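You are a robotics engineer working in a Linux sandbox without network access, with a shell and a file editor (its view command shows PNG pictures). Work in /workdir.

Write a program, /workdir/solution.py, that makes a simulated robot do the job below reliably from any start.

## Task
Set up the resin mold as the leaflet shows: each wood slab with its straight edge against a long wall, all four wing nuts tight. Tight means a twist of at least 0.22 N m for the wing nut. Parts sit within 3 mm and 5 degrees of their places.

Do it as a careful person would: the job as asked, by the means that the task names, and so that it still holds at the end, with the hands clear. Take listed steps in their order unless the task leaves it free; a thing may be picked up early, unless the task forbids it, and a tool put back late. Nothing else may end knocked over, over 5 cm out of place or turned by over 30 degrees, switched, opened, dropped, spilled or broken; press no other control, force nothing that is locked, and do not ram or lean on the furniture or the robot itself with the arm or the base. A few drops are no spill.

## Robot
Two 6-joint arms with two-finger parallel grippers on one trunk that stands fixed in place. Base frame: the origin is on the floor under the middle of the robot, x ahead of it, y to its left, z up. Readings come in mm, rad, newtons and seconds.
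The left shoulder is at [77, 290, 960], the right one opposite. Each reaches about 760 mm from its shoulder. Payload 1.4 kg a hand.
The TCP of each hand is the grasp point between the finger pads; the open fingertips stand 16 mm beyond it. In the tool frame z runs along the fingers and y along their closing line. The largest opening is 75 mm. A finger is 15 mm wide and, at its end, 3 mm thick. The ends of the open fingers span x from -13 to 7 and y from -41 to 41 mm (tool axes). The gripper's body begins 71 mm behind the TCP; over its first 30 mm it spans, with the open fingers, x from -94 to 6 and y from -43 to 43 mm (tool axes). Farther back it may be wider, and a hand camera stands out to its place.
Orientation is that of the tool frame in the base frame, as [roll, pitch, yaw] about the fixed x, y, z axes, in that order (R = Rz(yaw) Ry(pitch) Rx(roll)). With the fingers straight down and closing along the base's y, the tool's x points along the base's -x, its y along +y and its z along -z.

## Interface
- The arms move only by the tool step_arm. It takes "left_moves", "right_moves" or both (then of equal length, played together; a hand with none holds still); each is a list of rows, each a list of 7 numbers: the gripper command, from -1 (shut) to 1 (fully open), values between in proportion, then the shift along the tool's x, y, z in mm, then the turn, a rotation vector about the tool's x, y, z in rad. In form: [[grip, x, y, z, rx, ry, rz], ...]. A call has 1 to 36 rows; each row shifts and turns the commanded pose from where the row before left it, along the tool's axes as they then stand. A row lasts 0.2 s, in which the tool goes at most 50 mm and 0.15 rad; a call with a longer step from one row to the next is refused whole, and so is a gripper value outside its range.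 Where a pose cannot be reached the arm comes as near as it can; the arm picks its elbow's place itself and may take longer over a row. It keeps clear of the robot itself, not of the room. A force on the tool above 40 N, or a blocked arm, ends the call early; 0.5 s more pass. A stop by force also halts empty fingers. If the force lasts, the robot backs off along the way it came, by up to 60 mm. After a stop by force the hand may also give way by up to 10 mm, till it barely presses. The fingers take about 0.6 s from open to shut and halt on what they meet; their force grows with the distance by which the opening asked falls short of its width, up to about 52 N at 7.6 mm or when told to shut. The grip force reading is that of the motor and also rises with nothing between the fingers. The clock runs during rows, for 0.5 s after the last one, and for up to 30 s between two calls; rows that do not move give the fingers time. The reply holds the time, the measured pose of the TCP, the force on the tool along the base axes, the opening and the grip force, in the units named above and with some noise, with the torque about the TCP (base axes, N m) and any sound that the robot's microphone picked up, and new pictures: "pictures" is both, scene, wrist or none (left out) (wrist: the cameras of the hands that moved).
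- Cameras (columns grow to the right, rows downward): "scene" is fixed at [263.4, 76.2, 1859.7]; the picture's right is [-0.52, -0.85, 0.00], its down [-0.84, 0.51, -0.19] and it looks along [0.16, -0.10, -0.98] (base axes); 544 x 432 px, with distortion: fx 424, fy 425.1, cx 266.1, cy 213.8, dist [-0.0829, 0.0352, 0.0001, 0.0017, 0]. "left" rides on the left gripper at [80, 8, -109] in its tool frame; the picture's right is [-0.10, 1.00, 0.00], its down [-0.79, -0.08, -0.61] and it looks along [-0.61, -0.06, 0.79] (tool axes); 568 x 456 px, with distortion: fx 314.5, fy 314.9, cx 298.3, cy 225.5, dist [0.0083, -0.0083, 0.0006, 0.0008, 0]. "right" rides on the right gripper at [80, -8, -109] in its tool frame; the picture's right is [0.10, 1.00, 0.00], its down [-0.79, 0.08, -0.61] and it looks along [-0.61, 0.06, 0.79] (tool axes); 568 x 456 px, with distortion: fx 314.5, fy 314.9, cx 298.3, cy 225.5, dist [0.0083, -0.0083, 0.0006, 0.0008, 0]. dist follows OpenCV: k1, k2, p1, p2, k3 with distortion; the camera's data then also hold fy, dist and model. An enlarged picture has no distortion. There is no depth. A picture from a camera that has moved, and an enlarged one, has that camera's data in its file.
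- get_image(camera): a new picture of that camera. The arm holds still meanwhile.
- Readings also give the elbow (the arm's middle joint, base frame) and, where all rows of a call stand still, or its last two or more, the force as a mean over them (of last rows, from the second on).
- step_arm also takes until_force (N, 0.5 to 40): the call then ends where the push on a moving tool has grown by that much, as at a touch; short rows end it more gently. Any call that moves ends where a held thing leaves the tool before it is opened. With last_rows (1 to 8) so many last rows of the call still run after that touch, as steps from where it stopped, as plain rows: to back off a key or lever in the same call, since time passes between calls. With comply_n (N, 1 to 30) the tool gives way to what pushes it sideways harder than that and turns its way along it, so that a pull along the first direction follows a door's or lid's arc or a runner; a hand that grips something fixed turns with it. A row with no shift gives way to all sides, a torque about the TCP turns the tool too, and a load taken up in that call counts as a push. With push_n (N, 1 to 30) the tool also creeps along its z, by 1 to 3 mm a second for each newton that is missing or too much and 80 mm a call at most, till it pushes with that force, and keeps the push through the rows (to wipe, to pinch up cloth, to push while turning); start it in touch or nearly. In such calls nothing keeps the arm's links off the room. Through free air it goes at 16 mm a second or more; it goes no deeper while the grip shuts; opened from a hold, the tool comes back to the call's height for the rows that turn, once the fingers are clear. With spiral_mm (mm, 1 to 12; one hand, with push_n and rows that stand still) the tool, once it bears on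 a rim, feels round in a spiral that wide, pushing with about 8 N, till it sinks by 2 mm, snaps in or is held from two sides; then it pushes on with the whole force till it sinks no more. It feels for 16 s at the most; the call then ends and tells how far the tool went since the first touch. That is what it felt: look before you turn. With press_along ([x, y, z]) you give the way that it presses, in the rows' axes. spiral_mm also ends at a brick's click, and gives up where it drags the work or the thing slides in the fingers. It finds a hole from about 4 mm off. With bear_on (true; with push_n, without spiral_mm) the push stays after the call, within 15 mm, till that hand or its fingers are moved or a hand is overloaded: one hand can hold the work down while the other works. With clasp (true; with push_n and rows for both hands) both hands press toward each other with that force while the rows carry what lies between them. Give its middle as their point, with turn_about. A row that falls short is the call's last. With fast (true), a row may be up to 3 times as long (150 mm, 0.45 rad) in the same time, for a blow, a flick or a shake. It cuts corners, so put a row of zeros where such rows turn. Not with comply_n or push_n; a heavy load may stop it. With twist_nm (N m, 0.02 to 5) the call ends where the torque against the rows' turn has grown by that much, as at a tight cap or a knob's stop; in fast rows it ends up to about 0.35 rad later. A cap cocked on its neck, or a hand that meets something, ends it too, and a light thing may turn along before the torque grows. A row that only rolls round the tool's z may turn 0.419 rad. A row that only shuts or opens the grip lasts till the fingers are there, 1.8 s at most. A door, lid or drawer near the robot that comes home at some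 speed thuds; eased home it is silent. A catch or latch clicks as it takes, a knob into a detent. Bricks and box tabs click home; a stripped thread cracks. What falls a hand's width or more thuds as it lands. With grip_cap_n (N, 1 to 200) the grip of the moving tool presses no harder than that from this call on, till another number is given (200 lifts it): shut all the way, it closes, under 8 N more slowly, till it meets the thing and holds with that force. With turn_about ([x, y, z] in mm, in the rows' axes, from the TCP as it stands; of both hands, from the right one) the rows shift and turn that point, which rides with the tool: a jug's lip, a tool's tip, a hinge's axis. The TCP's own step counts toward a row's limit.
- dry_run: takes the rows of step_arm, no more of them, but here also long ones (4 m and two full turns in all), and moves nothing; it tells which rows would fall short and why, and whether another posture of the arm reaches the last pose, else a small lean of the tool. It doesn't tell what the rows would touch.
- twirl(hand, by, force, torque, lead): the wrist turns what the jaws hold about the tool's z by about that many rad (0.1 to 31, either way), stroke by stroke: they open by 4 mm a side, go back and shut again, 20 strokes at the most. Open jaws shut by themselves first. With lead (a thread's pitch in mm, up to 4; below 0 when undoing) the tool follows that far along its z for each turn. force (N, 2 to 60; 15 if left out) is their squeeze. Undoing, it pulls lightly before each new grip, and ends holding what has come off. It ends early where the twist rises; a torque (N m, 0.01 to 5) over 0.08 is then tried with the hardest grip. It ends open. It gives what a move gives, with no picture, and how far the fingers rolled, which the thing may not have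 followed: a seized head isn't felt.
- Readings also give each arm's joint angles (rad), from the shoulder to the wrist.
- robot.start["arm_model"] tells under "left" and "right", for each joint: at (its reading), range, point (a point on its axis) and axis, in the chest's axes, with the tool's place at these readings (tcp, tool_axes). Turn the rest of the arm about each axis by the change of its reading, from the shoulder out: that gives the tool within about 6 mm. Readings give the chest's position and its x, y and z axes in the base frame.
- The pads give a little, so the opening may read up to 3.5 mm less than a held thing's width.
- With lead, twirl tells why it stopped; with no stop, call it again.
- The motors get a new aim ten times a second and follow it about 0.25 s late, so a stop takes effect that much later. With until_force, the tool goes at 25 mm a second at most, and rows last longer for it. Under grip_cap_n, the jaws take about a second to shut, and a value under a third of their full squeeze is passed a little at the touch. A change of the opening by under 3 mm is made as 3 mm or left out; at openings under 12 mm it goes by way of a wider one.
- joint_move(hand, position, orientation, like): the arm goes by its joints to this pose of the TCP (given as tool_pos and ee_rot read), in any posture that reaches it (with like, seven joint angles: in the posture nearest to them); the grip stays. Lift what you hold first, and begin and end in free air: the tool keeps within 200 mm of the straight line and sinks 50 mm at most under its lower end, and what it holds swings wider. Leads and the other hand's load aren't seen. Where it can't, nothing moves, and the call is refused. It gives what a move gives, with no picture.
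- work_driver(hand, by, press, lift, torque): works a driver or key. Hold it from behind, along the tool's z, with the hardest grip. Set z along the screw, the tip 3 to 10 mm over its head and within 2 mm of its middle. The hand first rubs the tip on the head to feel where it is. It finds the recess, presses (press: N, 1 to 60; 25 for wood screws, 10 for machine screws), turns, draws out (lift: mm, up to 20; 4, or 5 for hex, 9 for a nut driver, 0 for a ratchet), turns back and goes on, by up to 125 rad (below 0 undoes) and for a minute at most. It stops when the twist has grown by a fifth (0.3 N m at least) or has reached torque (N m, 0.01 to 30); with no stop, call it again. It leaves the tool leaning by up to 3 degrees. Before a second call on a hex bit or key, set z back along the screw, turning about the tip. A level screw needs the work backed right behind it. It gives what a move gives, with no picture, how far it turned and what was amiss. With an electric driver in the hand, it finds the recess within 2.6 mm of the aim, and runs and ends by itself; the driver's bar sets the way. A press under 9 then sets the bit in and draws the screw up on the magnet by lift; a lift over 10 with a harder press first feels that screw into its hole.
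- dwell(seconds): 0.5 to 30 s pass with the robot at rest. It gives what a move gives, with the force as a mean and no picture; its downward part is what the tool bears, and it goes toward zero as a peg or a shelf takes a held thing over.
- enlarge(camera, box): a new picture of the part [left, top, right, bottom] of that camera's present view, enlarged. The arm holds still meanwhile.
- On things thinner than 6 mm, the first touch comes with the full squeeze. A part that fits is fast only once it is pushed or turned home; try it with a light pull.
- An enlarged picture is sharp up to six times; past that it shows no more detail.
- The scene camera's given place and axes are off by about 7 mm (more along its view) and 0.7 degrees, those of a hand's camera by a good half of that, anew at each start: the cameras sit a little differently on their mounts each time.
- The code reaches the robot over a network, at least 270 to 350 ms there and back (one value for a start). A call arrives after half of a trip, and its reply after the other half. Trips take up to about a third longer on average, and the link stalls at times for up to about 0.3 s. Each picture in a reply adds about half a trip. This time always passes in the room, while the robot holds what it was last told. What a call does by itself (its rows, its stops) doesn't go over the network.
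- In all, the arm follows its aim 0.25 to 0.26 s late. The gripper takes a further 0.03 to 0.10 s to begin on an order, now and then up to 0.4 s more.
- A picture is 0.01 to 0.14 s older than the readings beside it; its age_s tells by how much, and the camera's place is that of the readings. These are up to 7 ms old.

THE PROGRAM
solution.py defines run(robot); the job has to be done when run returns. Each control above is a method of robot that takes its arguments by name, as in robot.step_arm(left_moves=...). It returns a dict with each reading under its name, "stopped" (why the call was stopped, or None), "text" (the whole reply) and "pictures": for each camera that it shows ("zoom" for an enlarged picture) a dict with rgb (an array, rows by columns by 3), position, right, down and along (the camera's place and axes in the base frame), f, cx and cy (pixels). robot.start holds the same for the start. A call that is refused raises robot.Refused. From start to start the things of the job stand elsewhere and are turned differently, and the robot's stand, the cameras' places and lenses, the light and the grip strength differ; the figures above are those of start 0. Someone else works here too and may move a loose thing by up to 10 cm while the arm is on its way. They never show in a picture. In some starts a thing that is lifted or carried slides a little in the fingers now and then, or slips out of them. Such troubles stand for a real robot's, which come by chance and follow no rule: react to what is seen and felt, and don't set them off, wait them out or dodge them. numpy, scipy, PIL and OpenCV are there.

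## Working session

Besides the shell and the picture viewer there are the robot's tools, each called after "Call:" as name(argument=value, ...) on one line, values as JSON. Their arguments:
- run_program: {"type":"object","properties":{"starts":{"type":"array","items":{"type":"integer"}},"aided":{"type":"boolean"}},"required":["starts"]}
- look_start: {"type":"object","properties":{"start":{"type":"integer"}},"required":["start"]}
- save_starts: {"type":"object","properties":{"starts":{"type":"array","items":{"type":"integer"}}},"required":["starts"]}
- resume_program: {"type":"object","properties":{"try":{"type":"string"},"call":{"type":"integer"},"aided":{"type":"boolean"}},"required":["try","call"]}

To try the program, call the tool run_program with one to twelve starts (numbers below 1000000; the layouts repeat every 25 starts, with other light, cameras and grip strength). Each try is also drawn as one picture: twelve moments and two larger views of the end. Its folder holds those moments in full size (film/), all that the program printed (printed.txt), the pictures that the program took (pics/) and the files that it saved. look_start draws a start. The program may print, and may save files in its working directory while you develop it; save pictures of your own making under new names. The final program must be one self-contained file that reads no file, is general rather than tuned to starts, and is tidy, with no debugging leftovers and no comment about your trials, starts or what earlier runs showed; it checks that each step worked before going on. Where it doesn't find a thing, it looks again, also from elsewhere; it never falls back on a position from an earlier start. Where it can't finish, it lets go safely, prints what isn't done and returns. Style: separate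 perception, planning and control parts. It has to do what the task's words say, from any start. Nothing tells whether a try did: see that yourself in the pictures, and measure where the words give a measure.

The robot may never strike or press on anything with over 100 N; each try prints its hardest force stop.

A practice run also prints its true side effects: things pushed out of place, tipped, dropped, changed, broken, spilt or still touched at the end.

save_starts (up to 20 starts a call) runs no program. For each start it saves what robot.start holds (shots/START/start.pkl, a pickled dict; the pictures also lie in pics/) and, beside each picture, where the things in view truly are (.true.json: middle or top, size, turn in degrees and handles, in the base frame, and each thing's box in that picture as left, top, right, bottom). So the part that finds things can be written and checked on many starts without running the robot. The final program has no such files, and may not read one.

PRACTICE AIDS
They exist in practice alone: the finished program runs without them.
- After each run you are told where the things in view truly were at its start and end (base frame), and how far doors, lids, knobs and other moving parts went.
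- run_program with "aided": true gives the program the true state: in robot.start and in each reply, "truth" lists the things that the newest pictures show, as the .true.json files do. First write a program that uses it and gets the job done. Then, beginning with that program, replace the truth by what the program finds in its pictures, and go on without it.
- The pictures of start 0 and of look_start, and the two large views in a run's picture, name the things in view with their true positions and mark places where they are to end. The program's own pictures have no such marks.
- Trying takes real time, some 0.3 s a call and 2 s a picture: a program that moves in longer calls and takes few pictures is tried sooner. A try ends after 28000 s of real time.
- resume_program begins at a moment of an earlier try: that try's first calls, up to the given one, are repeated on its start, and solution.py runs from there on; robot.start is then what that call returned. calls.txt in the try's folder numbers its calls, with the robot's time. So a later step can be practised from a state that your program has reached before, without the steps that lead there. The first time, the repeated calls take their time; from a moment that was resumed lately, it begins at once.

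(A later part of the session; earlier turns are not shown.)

View /workdir/view/sc0.png

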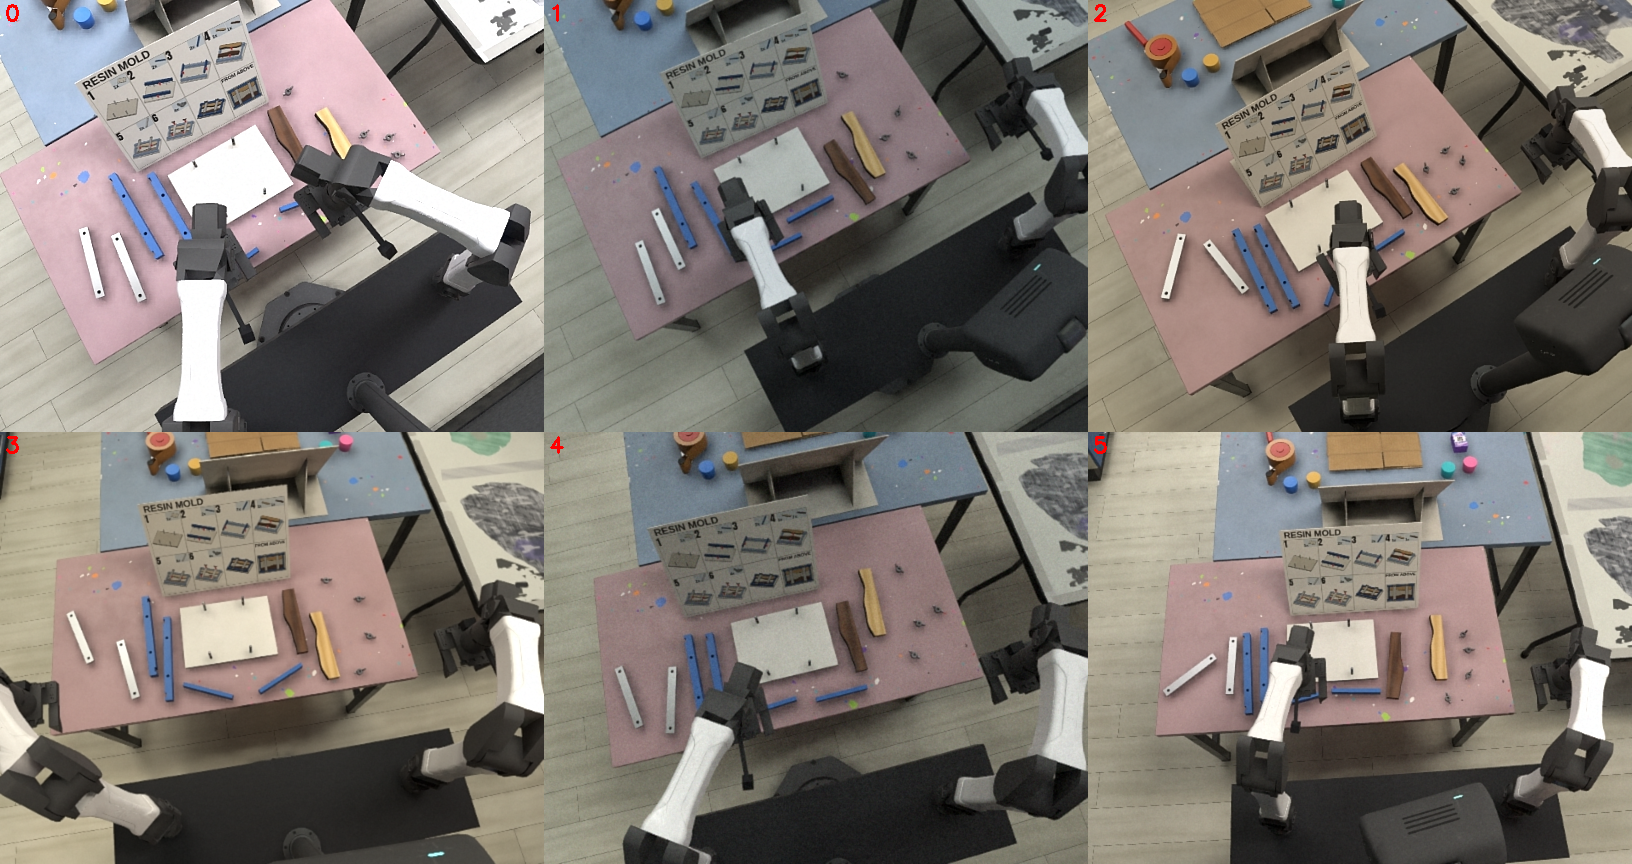

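View /workdir/view/sc6.png

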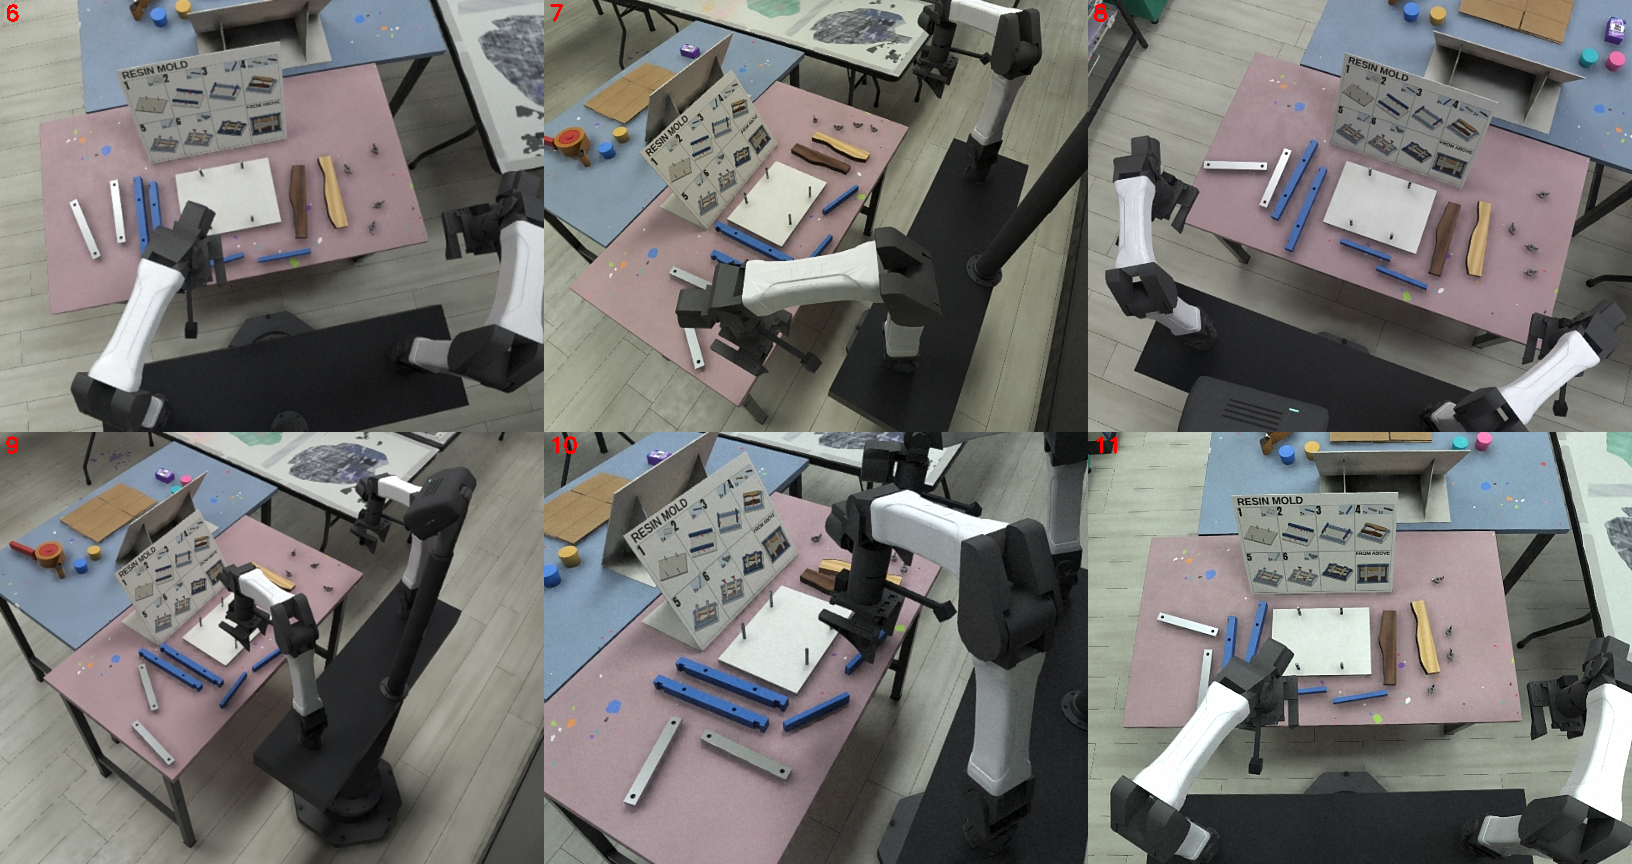

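View /workdir/view/sc12.png

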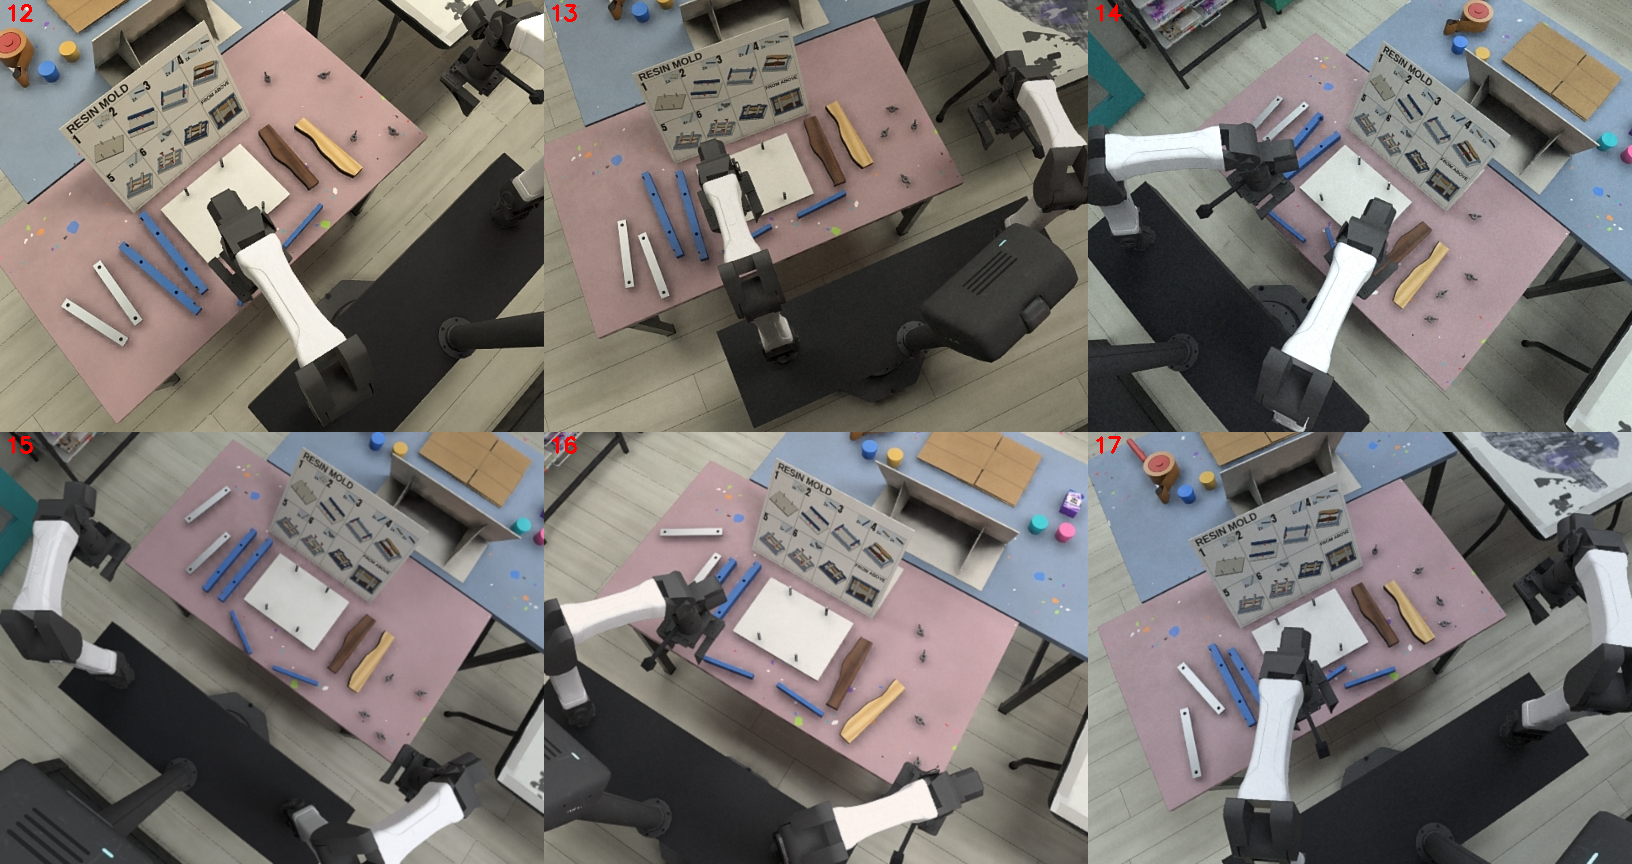

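View /workdir/view/sc18.png

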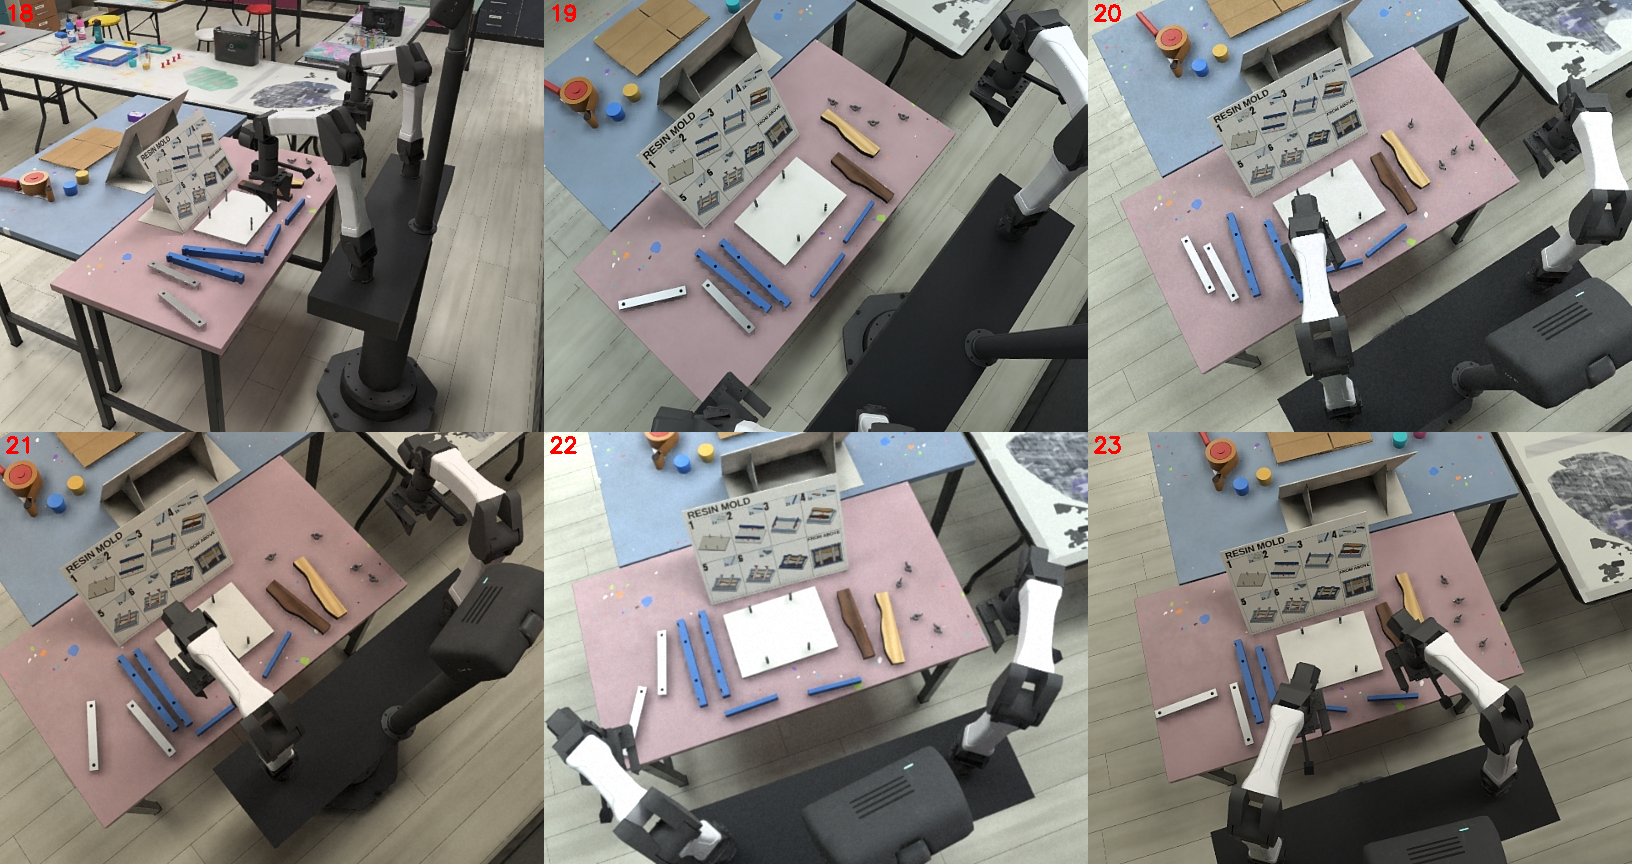

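```bash
cd /workdir; python3 - <<'E'
import json,pickle
for s in range(25):
    d=pickle.load(open(f'shots/{s}/start.pkl','rb'))
    th={}
    for c in ['scene','left','right']:
        for t in json.load(open(f'shots/{s}/pics/000_{c}.true.json'))['things']:
            th[(t['name'],tuple(t['centre']))]=t
    ab={'clamp bar':'B','long mold wall':'L','short mold wall':'S','maple slab':'M','walnut slab':'W','wing nut':'n','mold base':'BASE'}
    print(s,' '.join(f"{ab.get(k[0],k[0])}({th[k]['centre'][0]:.0f},{th[k]['centre'][1]:.0f},{th[k]['yaw']:.0f})" for k in sorted(th)), set(t['foot_top_z'][0] for t in th.values()))
    print('      ',d['left_tool_pos'],d['left_ee_rot'],d['right_tool_pos'],d['right_ee_rot'])
sz=set()
for s in range(25):
    for t in json.load(open(f'shots/{s}/pics/000_scene.true.json'))['things']: sz.add((t['name'],tuple(t['size'])))
print(sorted(sz))
E
```

```text
0 B(507,347,84) B(569,426,-103) L(564,175,1) L(618,266,1) M(502,-312,-2) BASE(570,0,-90) S(365,108,4) S(414,-144,-11) W(578,-194,-5) n(392,-433,-129) n(446,-442,84) n(490,-385,96) n(709,-273,104) {740.0}
       [306.5, 134.8, 1007.6] [3.138, 0.009, 3.14] [304.4, -131.0, 1008.5] [-3.138, -0.012, -3.138]
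1 B(483,580,-95) B(546,494,-91) L(526,352,3) L(622,438,-1) M(528,-130,-3) BASE(570,150,-90) S(378,231,177) S(428,98,0) W(473,-51,5) n(431,-244,-151) n(517,-204,81) n(568,-280,-45) n(759,-195,46) {740.0}
       [347.6, 280.6, 958.3] [3.133, -0.014, -3.142] [299.4, -403.5, 956.0] [-3.133, 0.0, 3.136]
2 B(591,407,99) B(671,533,51) L(520,285,-4) L(540,344,-4) M(489,-178,3) BASE(570,100,-90) S(395,167,-141) S(412,1,3) W(559,-103,2) n(443,-273,85) n(511,-355,-36) n(549,-246,160) n(570,-330,92) {740.0}
       [294.9, 155.0, 991.4] [-3.14, -0.005, 3.141] [284.3, -436.8, 957.6] [-3.133, -0.002, 3.14]
3 B(495,410,-78) B(623,556,-70) L(510,288,-3) L(592,339,-178) M(478,-180,3) S(390,180,156) S(393,-35,24) W(572,-106,1) n(378,-272,-79) n(485,-332,52) n(615,-331,86) n(699,-241,-97) {740.0}
       [298.9, 549.6, 960.3] [3.129, 0.0, -3.136] [279.0, -438.5, 984.4] [-3.131, 0.002, 3.138]
4 B(484,349,79) B(521,470,-78) L(518,209,0) L(529,270,1) M(635,-284,-4) BASE(570,0,-90) S(387,-128,0) S(398,74,4) W(546,-195,0) n(446,-365,39) n(535,-408,-127) n(564,-478,42) n(721,-403,26) {740.0}
       [308.7, 125.4, 959.7] [-3.135, 0.002, 3.138] [254.7, -473.9, 1008.7] [-3.13, -0.002, 3.141]
5 B(518,597,37) B(541,466,-92) L(513,414,2) L(527,362,0) M(562,-184,-3) BASE(570,150,-90) S(417,248,12) S(432,81,-4) W(510,-50,172) n(393,-197,13) n(463,-272,141) n(546,-284,-96) n(600,-275,-52) {740.0}
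       [351.4, 222.7, 960.2] [3.135, -0.007, 3.141] [287.6, -423.0, 980.1] [-3.131, -0.003, 3.138]
6 B(558,471,-73) B(592,370,-89) L(527,261,-1) L(550,303,-1) M(530,-250,0) BASE(570,50,-90) S(374,-79,-1) S(391,107,-174) W(522,-150,-10) n(407,-344,148) n(466,-378,-70) n(590,-316,22) n(636,-413,-176) {740.0}
       [308.0, 127.2, 999.9] [-3.133, 0.0, -3.142] [266.4, -455.4, 998.4] [-3.126, 0.0, 3.138]
7 B(538,470,54) B(607,349,-84) L(498,253,3) L(548,172,1) M(510,-310,-2) S(371,112,-8) S(399,-100,-19) W(543,-222,-1) n(444,-462,-23) n(505,-452,-159) n(563,-404,-156) n(659,-398,138) {740.0}
       [279.5, 443.5, 958.2] [3.141, 0.004, -3.14] [248.6, -485.2, 990.0] [3.141, 0.0, 3.138]
8 B(544,446,18) B(549,318,-91) L(492,198,-1) L(564,262,-5) M(575,-292,8) S(394,-123,-2) S(434,-3,179) W(542,-198,1) n(530,-460,112) n(600,-444,93) n(633,-379,16) n(766,-436,-67) {740.0}
       [272.7, 453.1, 1015.3] [3.133, 0.0, -3.138] [254.0, -476.1, 1025.5] [-3.128, -0.002, 3.141]
9 B(461,549,-99) B(617,412,-121) L(565,259,2) L(609,316,3) M(612,-244,1) BASE(570,50,-90) S(372,74,-11) S(387,249,7) W(490,-151,5) n(397,-333,25) n(509,-408,56) n(563,-306,161) n(617,-415,107) {740.0}
       [355.8, 171.3, 959.6] [3.138, 0.005, 3.14] [279.5, -440.5, 957.6] [-3.133, -0.005, 3.138]
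10 B(488,310,-89) B(633,399,12) L(607,182,4) L(617,244,4) M(514,-285,-172) BASE(570,0,-90) S(388,-37,-12) S(413,159,-32) W(535,-201,-2) n(419,-360,110) n(460,-391,-84) n(511,-370,45) n(688,-369,64) {740.0}
       [318.0, 107.3, 959.6] [3.136, 0.007, -3.14] [353.9, -171.9, 959.4] [3.135, -0.004, -3.14]
11 B(454,372,-92) B(628,438,163) L(514,309,-1) L(559,241,-10) M(578,-242,8) BASE(570,50,-90) S(407,-58,-172) S(425,108,4) W(550,-138,-3) n(425,-253,-31) n(523,-315,175) n(593,-317,158) n(759,-298,-77) {740.0}
       [305.1, 133.4, 959.7] [-3.133, 0.0, 3.14] [267.1, -453.8, 1016.4] [-3.129, -0.003, 3.141]
12 B(554,592,108) B(574,505,87) L(531,404,-172) L(560,338,-2) M(500,-156,3) BASE(570,150,-90) S(378,234,-154) S(385,47,6) W(554,-55,-5) n(412,-330,-178) n(473,-235,-64) n(672,-317,65) n(776,-189,-18) {740.0}
       [315.0, 238.9, 979.9] [3.14, 0.005, -3.14] [292.8, -413.9, 955.9] [-3.133, -0.002, 3.138]
13 B(407,540,91) B(468,600,78) L(499,396,-5) L(533,470,3) M(544,-100,4) BASE(520,200,-90) mold leaflet(755,178,-91) S(372,279,7) S(382,54,4) W(527,-14,-1) n(357,-194,20) n(494,-291,-34) n(508,-202,116) n(570,-256,-116) {740.0}
       [357.7, 278.5, 959.0] [3.135, 0.004, 3.142] [302.7, -389.7, 957.2] [-3.135, -0.007, 3.138]
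14 B(556,407,98) B(596,336,-89) L(550,189,-4) L(562,255,-172) M(524,-295,3) BASE(570,0,-90) S(358,82,-175) S(402,-79,153) W(537,-209,-4) n(451,-400,132) n(524,-378,-15) n(616,-407,-79) n(767,-304,125) {740.0}
       [319.9, 99.1, 959.8] [-3.14, 0.009, 3.14] [351.9, -177.4, 959.6] [3.131, 0.0, -3.141]
15 B(526,381,83) B(664,495,-102) L(550,308,0) L(555,245,-1) M(552,-251,1) S(371,-89,-164) S(379,129,151) W(562,-168,-2) n(381,-411,-91) n(404,-331,-75) n(545,-332,171) n(565,-439,-55) {740.0}
       [254.5, 467.5, 1009.8] [3.131, -0.002, -3.133] [266.3, -455.4, 957.3] [-3.133, -0.01, -3.141]
16 B(556,315,-90) B(672,430,-148) L(526,264,0) L(554,198,-2) M(478,-305,-15) BASE(570,0,-90) S(374,88,10) S(400,-128,-3) W(536,-198,3) n(417,-479,-152) n(521,-431,-105) n(687,-356,21) n(751,-314,-135) {740.0}
       [307.1, 132.9, 959.6] [-3.14, 0.003, -3.141] [248.8, -481.5, 957.9] [-3.133, -0.003, 3.136]
17 B(466,421,78) B(590,336,105) L(517,205,4) L(556,256,1) M(493,-289,1) BASE(570,0,-90) S(378,-89,-10) S(434,28,5) W(537,-196,-1) n(408,-364,-116) n(474,-394,-178) n(596,-395,87) n(723,-316,139) {740.0}
       [320.2, 91.7, 960.5] [-3.129, 0.002, 3.138] [253.9, -474.0, 1004.9] [-3.131, 0.0, 3.135]
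18 B(504,527,71) B(605,411,-97) L(515,264,16) L(534,345,1) M(553,-231,5) BASE(570,50,-90) S(399,-57,-1) S(403,126,7) W(559,-138,-4) n(407,-313,-80) n(492,-424,150) n(557,-401,-148) n(566,-335,-63) {740.0}
       [345.6, 192.3, 959.7] [3.137, 0.005, 3.14] [274.6, -451.8, 957.2] [-3.128, -0.002, 3.138]
19 B(515,325,-93) B(690,446,-36) L(524,210,-2) L(555,266,3) M(596,-311,-2) S(362,83,3) S(392,-96,5) W(472,-211,0) n(502,-479,-162) n(563,-395,35) n(642,-403,-150) n(712,-373,12) {740.0}
       [270.5, 448.1, 1022.1] [3.131, -0.005, -3.133] [253.3, -476.5, 1026.3] [-3.131, 0.0, 3.142]
20 B(561,420,-90) B(617,468,-90) L(495,244,-5) L(575,340,-10) M(583,-230,1) BASE(570,50,-90) S(390,-40,7) S(395,125,-15) W(534,-153,-2) n(504,-319,-5) n(511,-440,-33) n(526,-380,117) n(676,-317,137) {740.0}
       [352.3, 182.0, 959.7] [3.135, 0.009, 3.14] [266.5, -454.6, 1017.1] [-3.129, -0.002, 3.138]
21 B(368,497,-87) B(453,633,59) L(441,405,-2) L(455,447,0) M(392,-127,-5) BASE(470,200,-90) S(274,337,-1) S(311,99,-158) W(383,-36,9) n(314,-275,5) n(373,-260,-111) n(527,-239,47) n(561,-84,-103) {740.0}
       [285.9, 303.6, 1002.2] [3.135, 0.007, 3.127] [303.3, -386.7, 956.9] [-3.136, -0.008, 3.138]
22 B(451,451,63) B(589,340,77) L(561,262,0) L(566,196,0) M(477,-293,-9) S(365,-91,-5) S(388,139,1) W(521,-206,-1) n(428,-426,-165) n(483,-383,-91) n(597,-377,138) n(638,-423,-176) {740.0}
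       [272.2, 454.0, 957.4] [3.13, 0.0, -3.137] [254.7, -475.1, 1021.2] [-3.129, -0.002, 3.14]
23 B(465,298,91) B(542,448,-176) L(515,197,-179) L(555,255,1) M(646,-288,-1) BASE(570,0,-90) S(380,-139,-14) S(413,70,157) W(565,-207,6) n(459,-459,119) n(557,-414,-62) n(615,-439,-92) n(695,-421,-161) {740.0}
       [306.8, 128.9, 959.4] [-3.136, -0.001, 3.138] [349.1, -184.7, 959.2] [3.135, 0.001, 3.142]
24 B(378,274,171) B(572,417,-151) L(553,273,-12) L(555,195,-1) M(605,-287,7) BASE(570,0,-90) S(391,-100,-16) S(436,74,-173) W(542,-200,2) n(444,-398,110) n(457,-288,144) n(576,-435,-47) n(752,-279,-164) {740.0}
       [277.4, 447.2, 991.2] [3.133, -0.002, -3.138] [285.5, -170.8, 1028.3] [3.133, 0.0, -3.138]
[('clamp bar', (24.0, 190.0, 18.0)), ('long mold wall', (264.0, 22.0, 26.0)), ('maple slab', (217.0, 47.0, 18.0)), ('mold base', (280.0, 200.0, 65.0)), ('mold leaflet', (420.0, 193.0, 265.0)), ('short mold wall', (12.0, 149.0, 26.0)), ('walnut slab', (217.0, 48.0, 18.0)), ('wing nut', (38.0, 18.0, 20.0))]
```

```bash
cd /workdir; cat > solution.py <<'E'
import numpy as np, cv2, pickle
def run(robot):
    def z(name,box,cam='scene'):
        r=robot.enlarge(camera=cam,box=box)
        p=r['pictures']['zoom']
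        print(name,{k:(v if k!='rgb' else v.shape) for k,v in p.items()}, r['text'][:300])
        cv2.imwrite(name+'.png',p['rgb'][:,:,::-1])
    z('leaf',[135,55,325,170])
    z('leaf_a',[140,60,230,125])
    z('leaf_b',[225,58,315,125])
    z('leaf_c',[145,110,235,170])
    z('leaf_d',[225,105,315,170])
    z('base',[175,165,295,255])
    z('slabs',[285,160,385,270])
E
```

```text
(no output)
```

Call:
run_program(starts=[11], aided=true)

```text
start 11: the program ran to its end; ended at 4 s after 7 calls; force stops 0; side effects: none; picture: runs/003_start11/film.png
truly, at the start (base frame, mm): long mold wall middle [559.0, 241.0, 753.0], turned -10.0 degrees; short mold wall middle [425.0, 108.0, 753.0], turned 4.0 degrees; walnut slab middle [550.0, -138.0, 749.0], turned -3.0 degrees; clamp bar middle [454.0, 372.0, 749.0], turned -92.0 degrees; long mold wall middle [514.0, 309.0, 753.0], turned -1.0 degrees; short mold wall middle [407.0, -58.0, 753.0], turned -172.0 degrees; maple slab middle [578.0, -242.0, 749.0], turned 8.0 degrees; clamp bar middle [628.0, 438.0, 749.0], turned 163.0 degrees; wing nut middle [425.0, -253.0, 750.0], turned -31.0 degrees; wing nut middle [523.0, -315.0, 750.0], turned 175.0 degrees; wing nut middle [593.0, -317.0, 750.0], turned 158.0 degrees; wing nut middle [759.0, -298.0, 750.0], turned -77.0 degrees; mold base middle [570.0, 50.0, 772.0], turned -90.0 degrees
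truly, at the end (base frame, mm): long mold wall middle [559.0, 241.0, 753.0], turned -10.0 degrees; short mold wall middle [425.0, 108.0, 753.0], turned 4.0 degrees; walnut slab middle [550.0, -138.0, 749.0], turned -3.0 degrees; clamp bar middle [454.0, 372.0, 749.0], turned -92.0 degrees; long mold wall middle [514.0, 309.0, 753.0], turned -1.0 degrees; short mold wall middle [407.0, -58.0, 753.0], turned -172.0 degrees; maple slab middle [578.0, -242.0, 749.0], turned 8.0 degrees; clamp bar middle [628.0, 438.0, 749.0], turned 163.0 degrees; wing nut middle [425.0, -253.0, 750.0], turned -31.0 degrees; wing nut middle [523.0, -315.0, 750.0], turned 175.0 degrees; wing nut middle [593.0, -317.0, 750.0], turned 158.0 degrees; wing nut middle [759.0, -298.0, 750.0], turned -77.0 degrees; mold base middle [570.0, 50.0, 772.0], turned -90.0 degrees
leaf {'position': array([ 197.6,  -33. , 1861.1]), 'right': array([-0.0209, -0.9998,  0.    ]), 'down': array([-0.9523,  0.0199, -0.3045]), 'along': array([ 0.3044, -0.0064, -0.9525]), 'f': 1149.2, 'cx': 376.5, 'cy': 506.4, 'age_s': 0.044, 'rgb': (435, 544, 3)} 2.81 times; it has an f, cx and cy of its own
leaf_a {'position': array([ 197.6,  -33. , 1861.1]), 'right': array([-0.0209, -0.9998,  0.    ]), 'down': array([-0.9523,  0.0199, -0.3045]), 'along': array([ 0.3044, -0.0064, -0.9525]), 'f': 2406.3, 'cx': 757.7, 'cy': 939.7, 'age_s': 0.048, 'rgb': (435, 544, 3)} 5.88 times; it has an f, cx and cy of its own
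leaf_b {'position': array([ 197.6,  -33. , 1861.1]), 'right': array([-0.0209, -0.9998,  0.    ]), 'down': array([-0.9523,  0.0199, -0.3045]), 'along': array([ 0.3044, -0.0064, -0.9525]), 'f': 2440.3, 'cx': 249.1, 'cy': 952.8, 'age_s': 0.048, 'rgb': (435, 544, 3)} 5.97 times; it has an f, cx and cy of its own
leaf_c {'position': array([ 197.6,  -33. , 1861.1]), 'right': array([-0.0209, -0.9998,  0.    ]), 'down': array([-0.9523,  0.0199, -0.3045]), 'along': array([ 0.3044, -0.0064, -0.9525]), 'f': 2426.6, 'cx': 728.9, 'cy': 659.0, 'age_s': 0.045, 'rgb': (435, 544, 3)} 5.93 times; it has an f, cx and cy of its own
leaf_d {'position': array([ 197.6,  -33. , 1861.1]), 'right': array([-0.0209, -0.9998,  0.    ]), 'down': array([-0.9523,  0.0199, -0.3045]), 'along': array([ 0.3044, -0.0064, -0.9525]), 'f': 2456.6, 'cx': 248.7, 'cy': 677.1, 'age_s': 0.038, 'rgb': (435, 544, 3)} 6.01 times; it has an f, cx and cy of its own
base {'position': array([ 197.6,  -33. , 1861.1]), 'right': array([-0.0209, -0.9998,  0.    ]), 'down': array([-0.9523,  0.0199, -0.3045]), 'along': array([ 0.3044, -0.0064, -0.9525]), 'f': 1844.2, 'cx': 413.3, 'cy': 234.8, 'age_s': 0.042, 'rgb': (435, 544, 3)} 4.51 times; it has an f, cx and cy of its own
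slabs {'position': array([ 197.6,  -33. , 1861.1]), 'right': array([-0.0209, -0.9998,  0.    ]), 'down': array([-0.9523,  0.0199, -0.3045]), 'along': array([ 0.3044, -0.0064, -0.9525]), 'f': 1610.7, 'cx': -1.1, 'cy': 212.8, 'age_s': 0.048, 'rgb': (435, 544, 3)} 3.94 times; it has an f, cx and cy of its own
```

```bash
cd /workdir; ls -R runs/003_start11; cat runs/003_start11/calls.txt; cd runs/003_start11; python3 -c "
import cv2,numpy as np,glob
f=lambda n: cv2.imread(glob.glob('**/'+n+'.png',recursive=True)[0])
im=np.vstack([np.hstack([f('leaf_a'),f('leaf_b')]),np.hstack([f('leaf_c'),f('leaf_d')])])
cv2.imwrite('/workdir/view/a.png',cv2.resize(im,None,fx=1.5,fy=1.5,interpolation=cv2.INTER_CUBIC))
im=np.hstack([f('base'),f('slabs')])
cv2.imwrite('/workdir/view/b.png',cv2.resize(im,None,fx=1.5,fy=1.5,interpolation=cv2.INTER_CUBIC))
"
```

```text
runs/003_start11:
base.png
calls.txt
film
film.png
leaf.png
leaf_a.png
leaf_b.png
leaf_c.png
leaf_d.png
pics
printed.txt
slabs.png
solution.py

runs/003_start11/film:
00_0s.png
01_0s.png
02_0s.png
03_0s.png
04_0s.png
05_0s.png
06_4s.png
07_4s.png
08_4s.png
09_4s.png
10_4s.png
11_4s.png

runs/003_start11/pics:
000_left.json
000_left.png
000_right.json
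000_right.png
000_scene.json
000_scene.png
001_zoom.json
001_zoom.png
002_zoom.json
002_zoom.png
003_zoom.json
003_zoom.png
004_zoom.json
004_zoom.png
005_zoom.json
005_zoom.png
006_zoom.json
006_zoom.png
007_zoom.json
007_zoom.png
1 0.2 s enlarge
2 0.8 s enlarge
3 1.4 s enlarge
4 2.0 s enlarge
5 2.6 s enlarge
6 3.1 s enlarge
7 3.8 s enlarge
```

View /workdir/view/a.png

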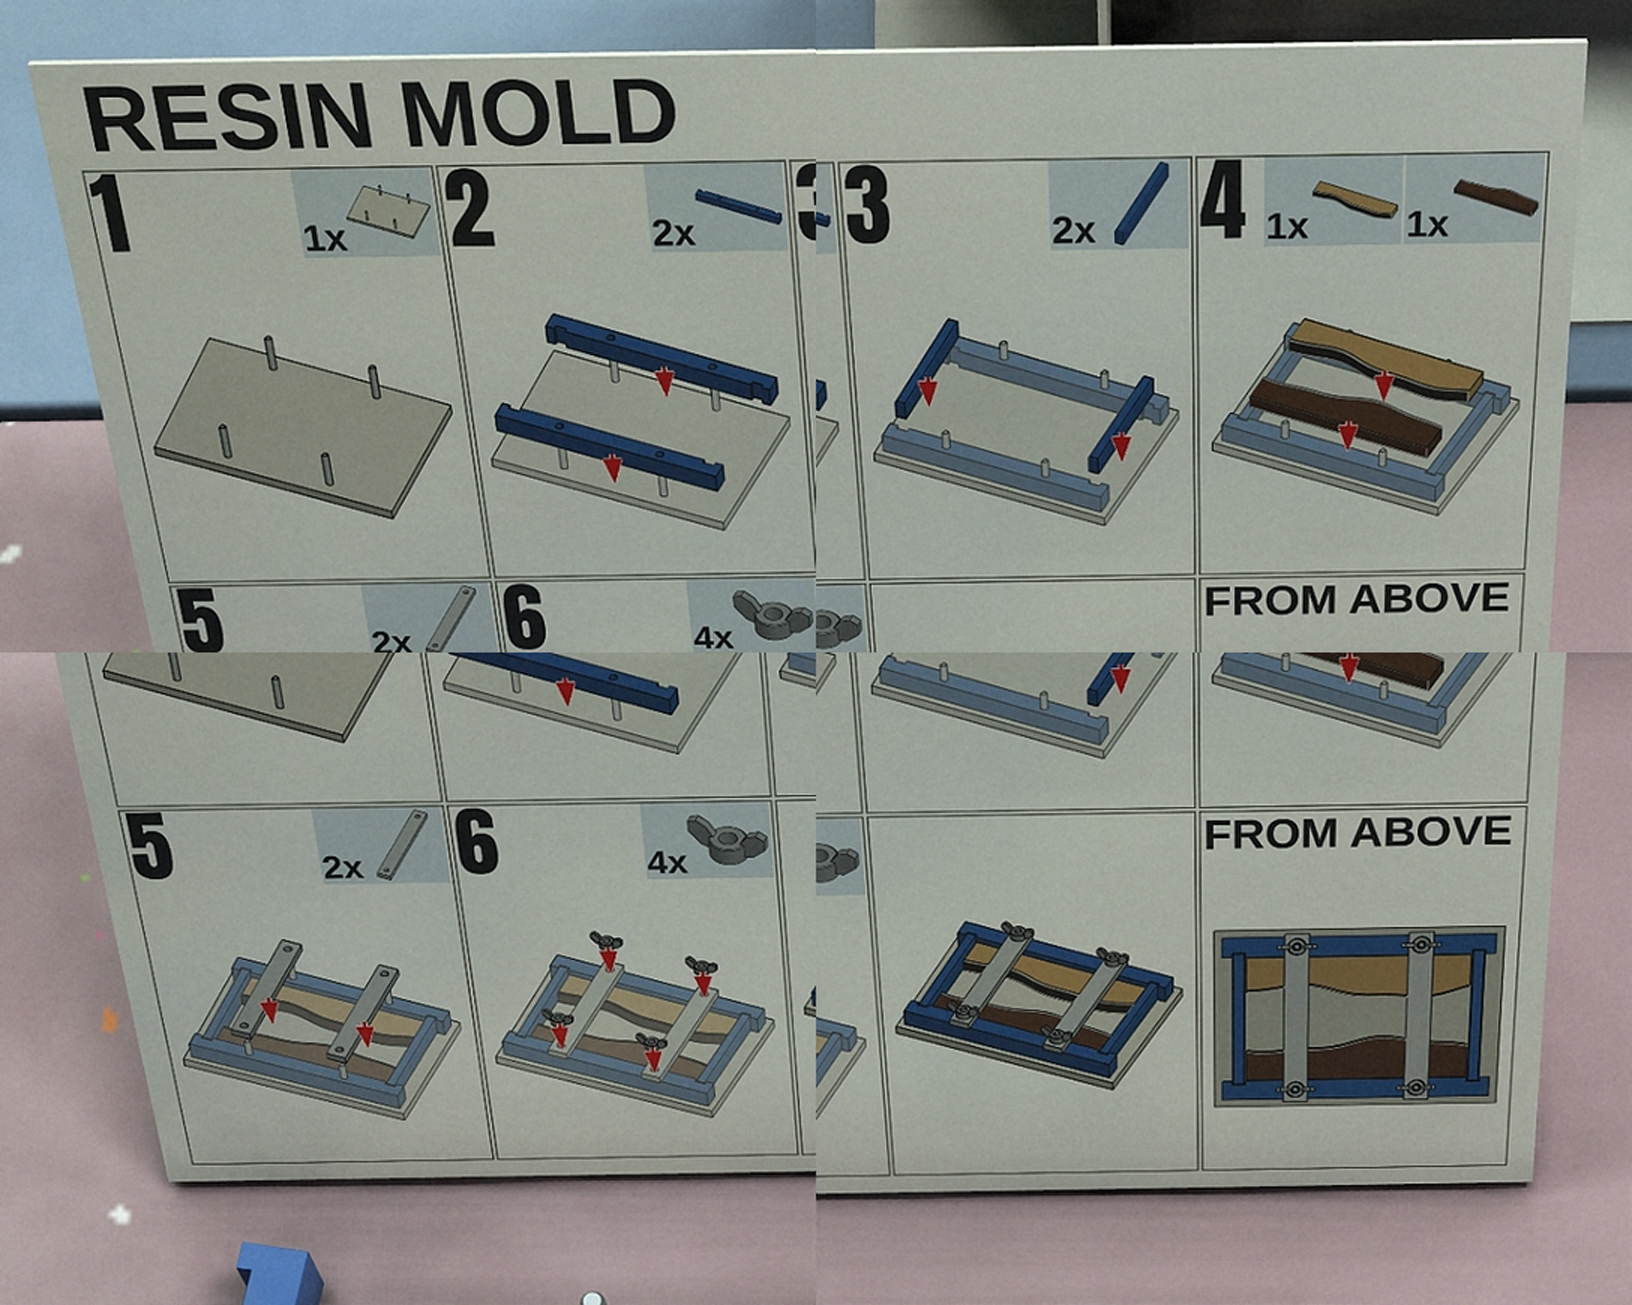

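View /workdir/view/b.png

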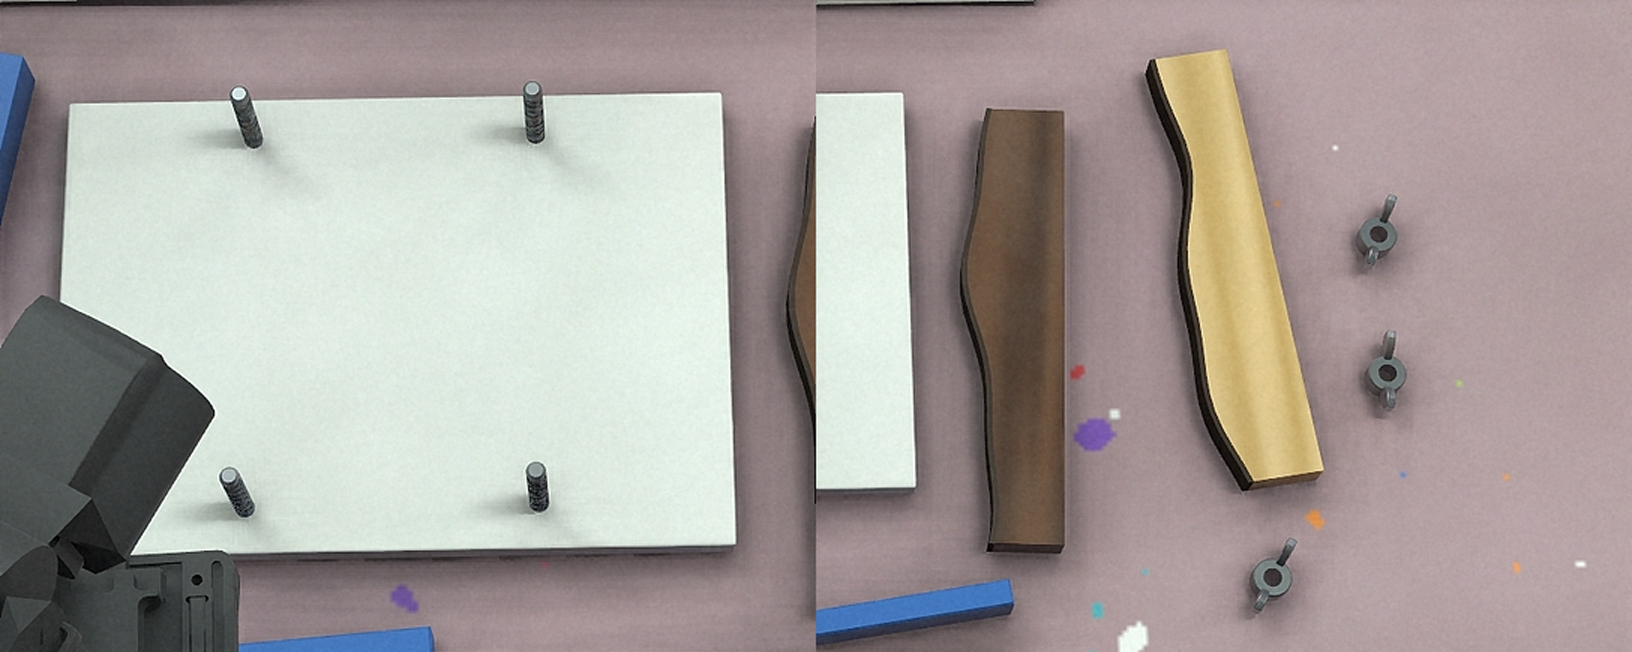

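View /workdir/runs/003_start11/film.png

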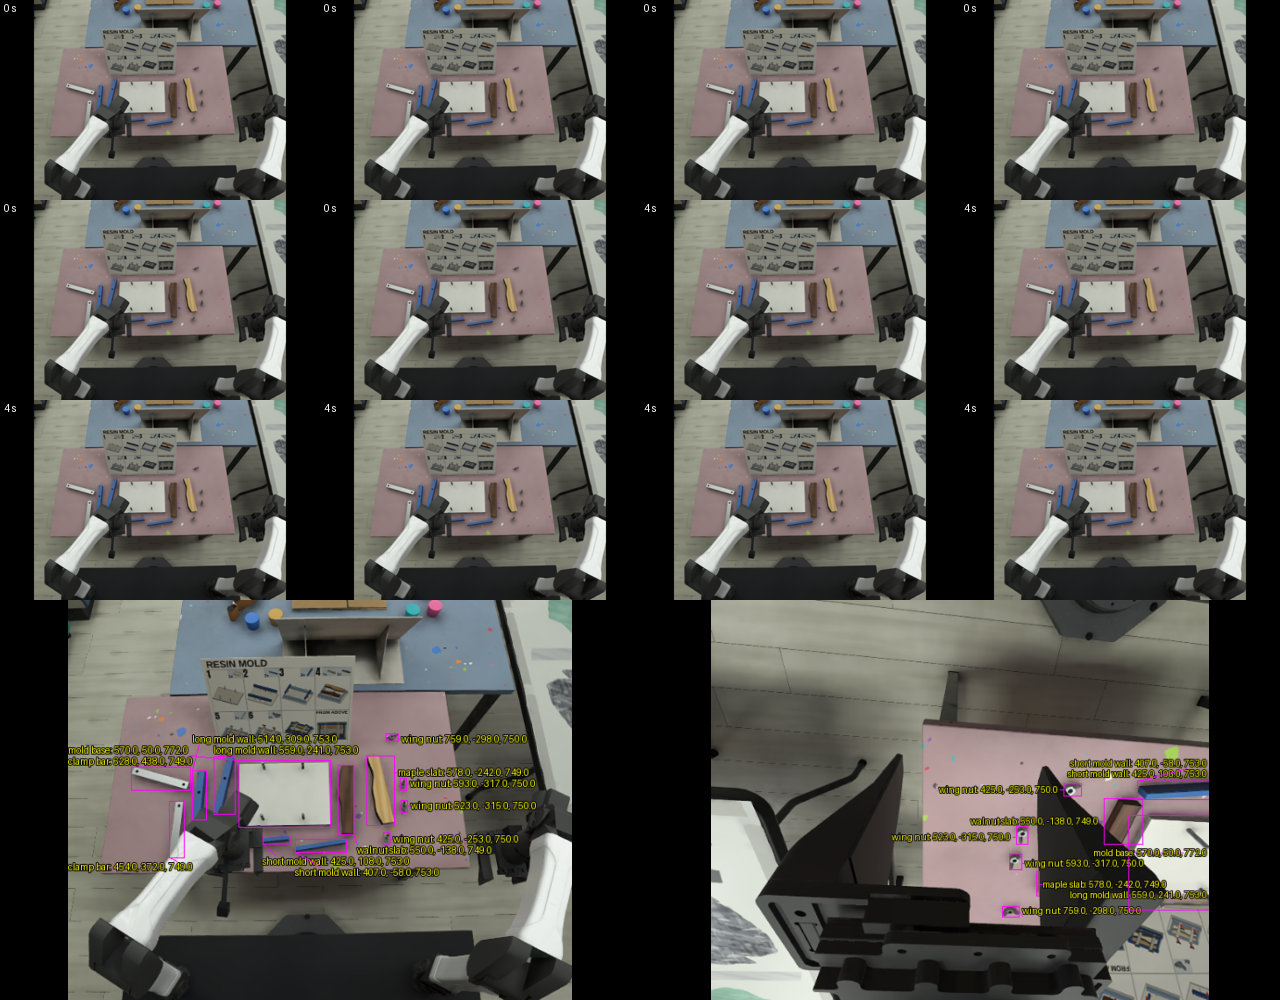

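```bash
cd /workdir; cat > dev/kin0.py <<'E'
import numpy as np,pickle
from scipy.spatial.transform import Rotation as Ro
from scipy.optimize import least_squares
d=pickle.load(open('shots/0/start.pkl','rb'))
def fk(m,q,pts=False):
    R=np.eye(3);t=np.zeros(3);P=[]
    for a,p,at,qq in zip(m['axis'],m['point'],m['at'],q):
        a=np.array(a);p=np.array(p)
        P.append(R@p+t)
        if np.linalg.norm(a)<.5: continue
        r=Ro.from_rotvec(a/np.linalg.norm(a)*(qq-at)).as_matrix()
        t=t+R@(p-r@p);R=R@r
    out=R@np.array(m['tcp'])+t+[0,0,960],R@np.array(m['tool_axes']).T
    return (out,np.array(P)) if pts else out
if __name__=='__main__':
    np.set_printoptions(precision=2,suppress=True,linewidth=150)
    for h in ['left','right']:
        m=d['arm_model'][h]
        print(fk(m,[0,0,0,np.pi/2,np.pi/2,np.pi/2,0],True))
        print(fk(m,[0,0,0,0,0,np.pi/2,0],True))
    for s in range(0,25,5):
        e=pickle.load(open(f'shots/{s}/start.pkl','rb'))
        for h in ['left','right']:
            p,R=fk(d['arm_model'][h],e[h+'_joint angles'])
            print(s,p-e[h+'_tool_pos'],np.degrees((Ro.from_matrix(R)*Ro.from_euler('xyz',e[h+'_ee_rot']).inv()).as_rotvec()))
E
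python3 dev/kin0.py
```

```text
((array([ 280.96,  299.97, 1043.71]), array([[-1., -0.,  0.],
       [-0.,  1., -0.],
       [-0., -0., -1.]])), array([[ 60.  , 300.  , -40.9 ],
       [ 79.98, 299.93,   0.  ],
       [ 79.98, 299.93,   0.  ],
       [ 79.98, 300.01, 264.04],
       [324.92, 299.95, 324.04],
       [364.46, 300.03, 250.02],
       [324.97, 299.95, 214.74]]))
((array([  63.94,  299.97, 1709.33]), array([[ 1., -0., -0.],
       [ 0.,  1., -0.],
       [ 0.,  0.,  1.]])), array([[ 60.  , 300.  , -40.9 ],
       [ 79.98, 299.93,   0.  ],
       [ 79.98, 299.93,   0.  ],
       [ 79.98, 300.01, 264.04],
       [ 19.97, 299.94, 508.99],
       [-19.57, 300.02, 583.01],
       [ 19.93, 299.94, 618.3 ]]))
((array([ 280.99, -300.04, 1043.7 ]), array([[-1., -0., -0.],
       [-0.,  1.,  0.],
       [ 0.,  0., -1.]])), array([[  60.  , -300.  ,  -40.9 ],
       [  80.03, -300.  ,    0.  ],
       [  80.03, -300.  ,    0.  ],
       [  80.  , -299.96,  263.99],
       [ 325.  , -299.93,  324.04],
       [ 364.5 , -300.01,  250.  ],
       [ 325.03, -300.02,  214.73]]))
((array([  63.96, -300.04, 1709.34]), array([[ 1.,  0.,  0.],
       [-0.,  1.,  0.],
       [-0., -0.,  1.]])), array([[  60.  , -300.  ,  -40.9 ],
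       [  80.03, -300.  ,    0.  ],
       [  80.03, -300.  ,    0.  ],
       [  80.  , -299.96,  263.99],
       [  19.95, -299.93,  509.  ],
       [ -19.55, -300.01,  583.04],
       [  19.92, -300.02,  618.3 ]]))
0 [-0.06  0.33  0.19] [-0.01  0.03 -0.02]
0 [ 0.23  0.26 -0.06] [ 0.07 -0.01  0.02]
5 [ 0.14 -0.05  0.25] [ 0.02 -0.    0.04]
5 [ 0.33  0.15 -0.07] [ 0.04 -0.02 -0.02]
10 [-0.23  0.1  -0.09] [-0.09  0.    0.08]
10 [ 0.05  0.19 -0.3 ] [-0.02 -0.07  0.03]
15 [ 0.37  0.07 -0.06] [-0.01  0.04 -0.03]
15 [-0.23 -0.06  0.09] [-0.04  0.12 -0.03]
20 [ 0.23 -0.03  0.16] [ 0.02 -0.09  0.09]
20 [-0.07 -0.17  0.06] [ 0.09 -0.04  0.03]
```

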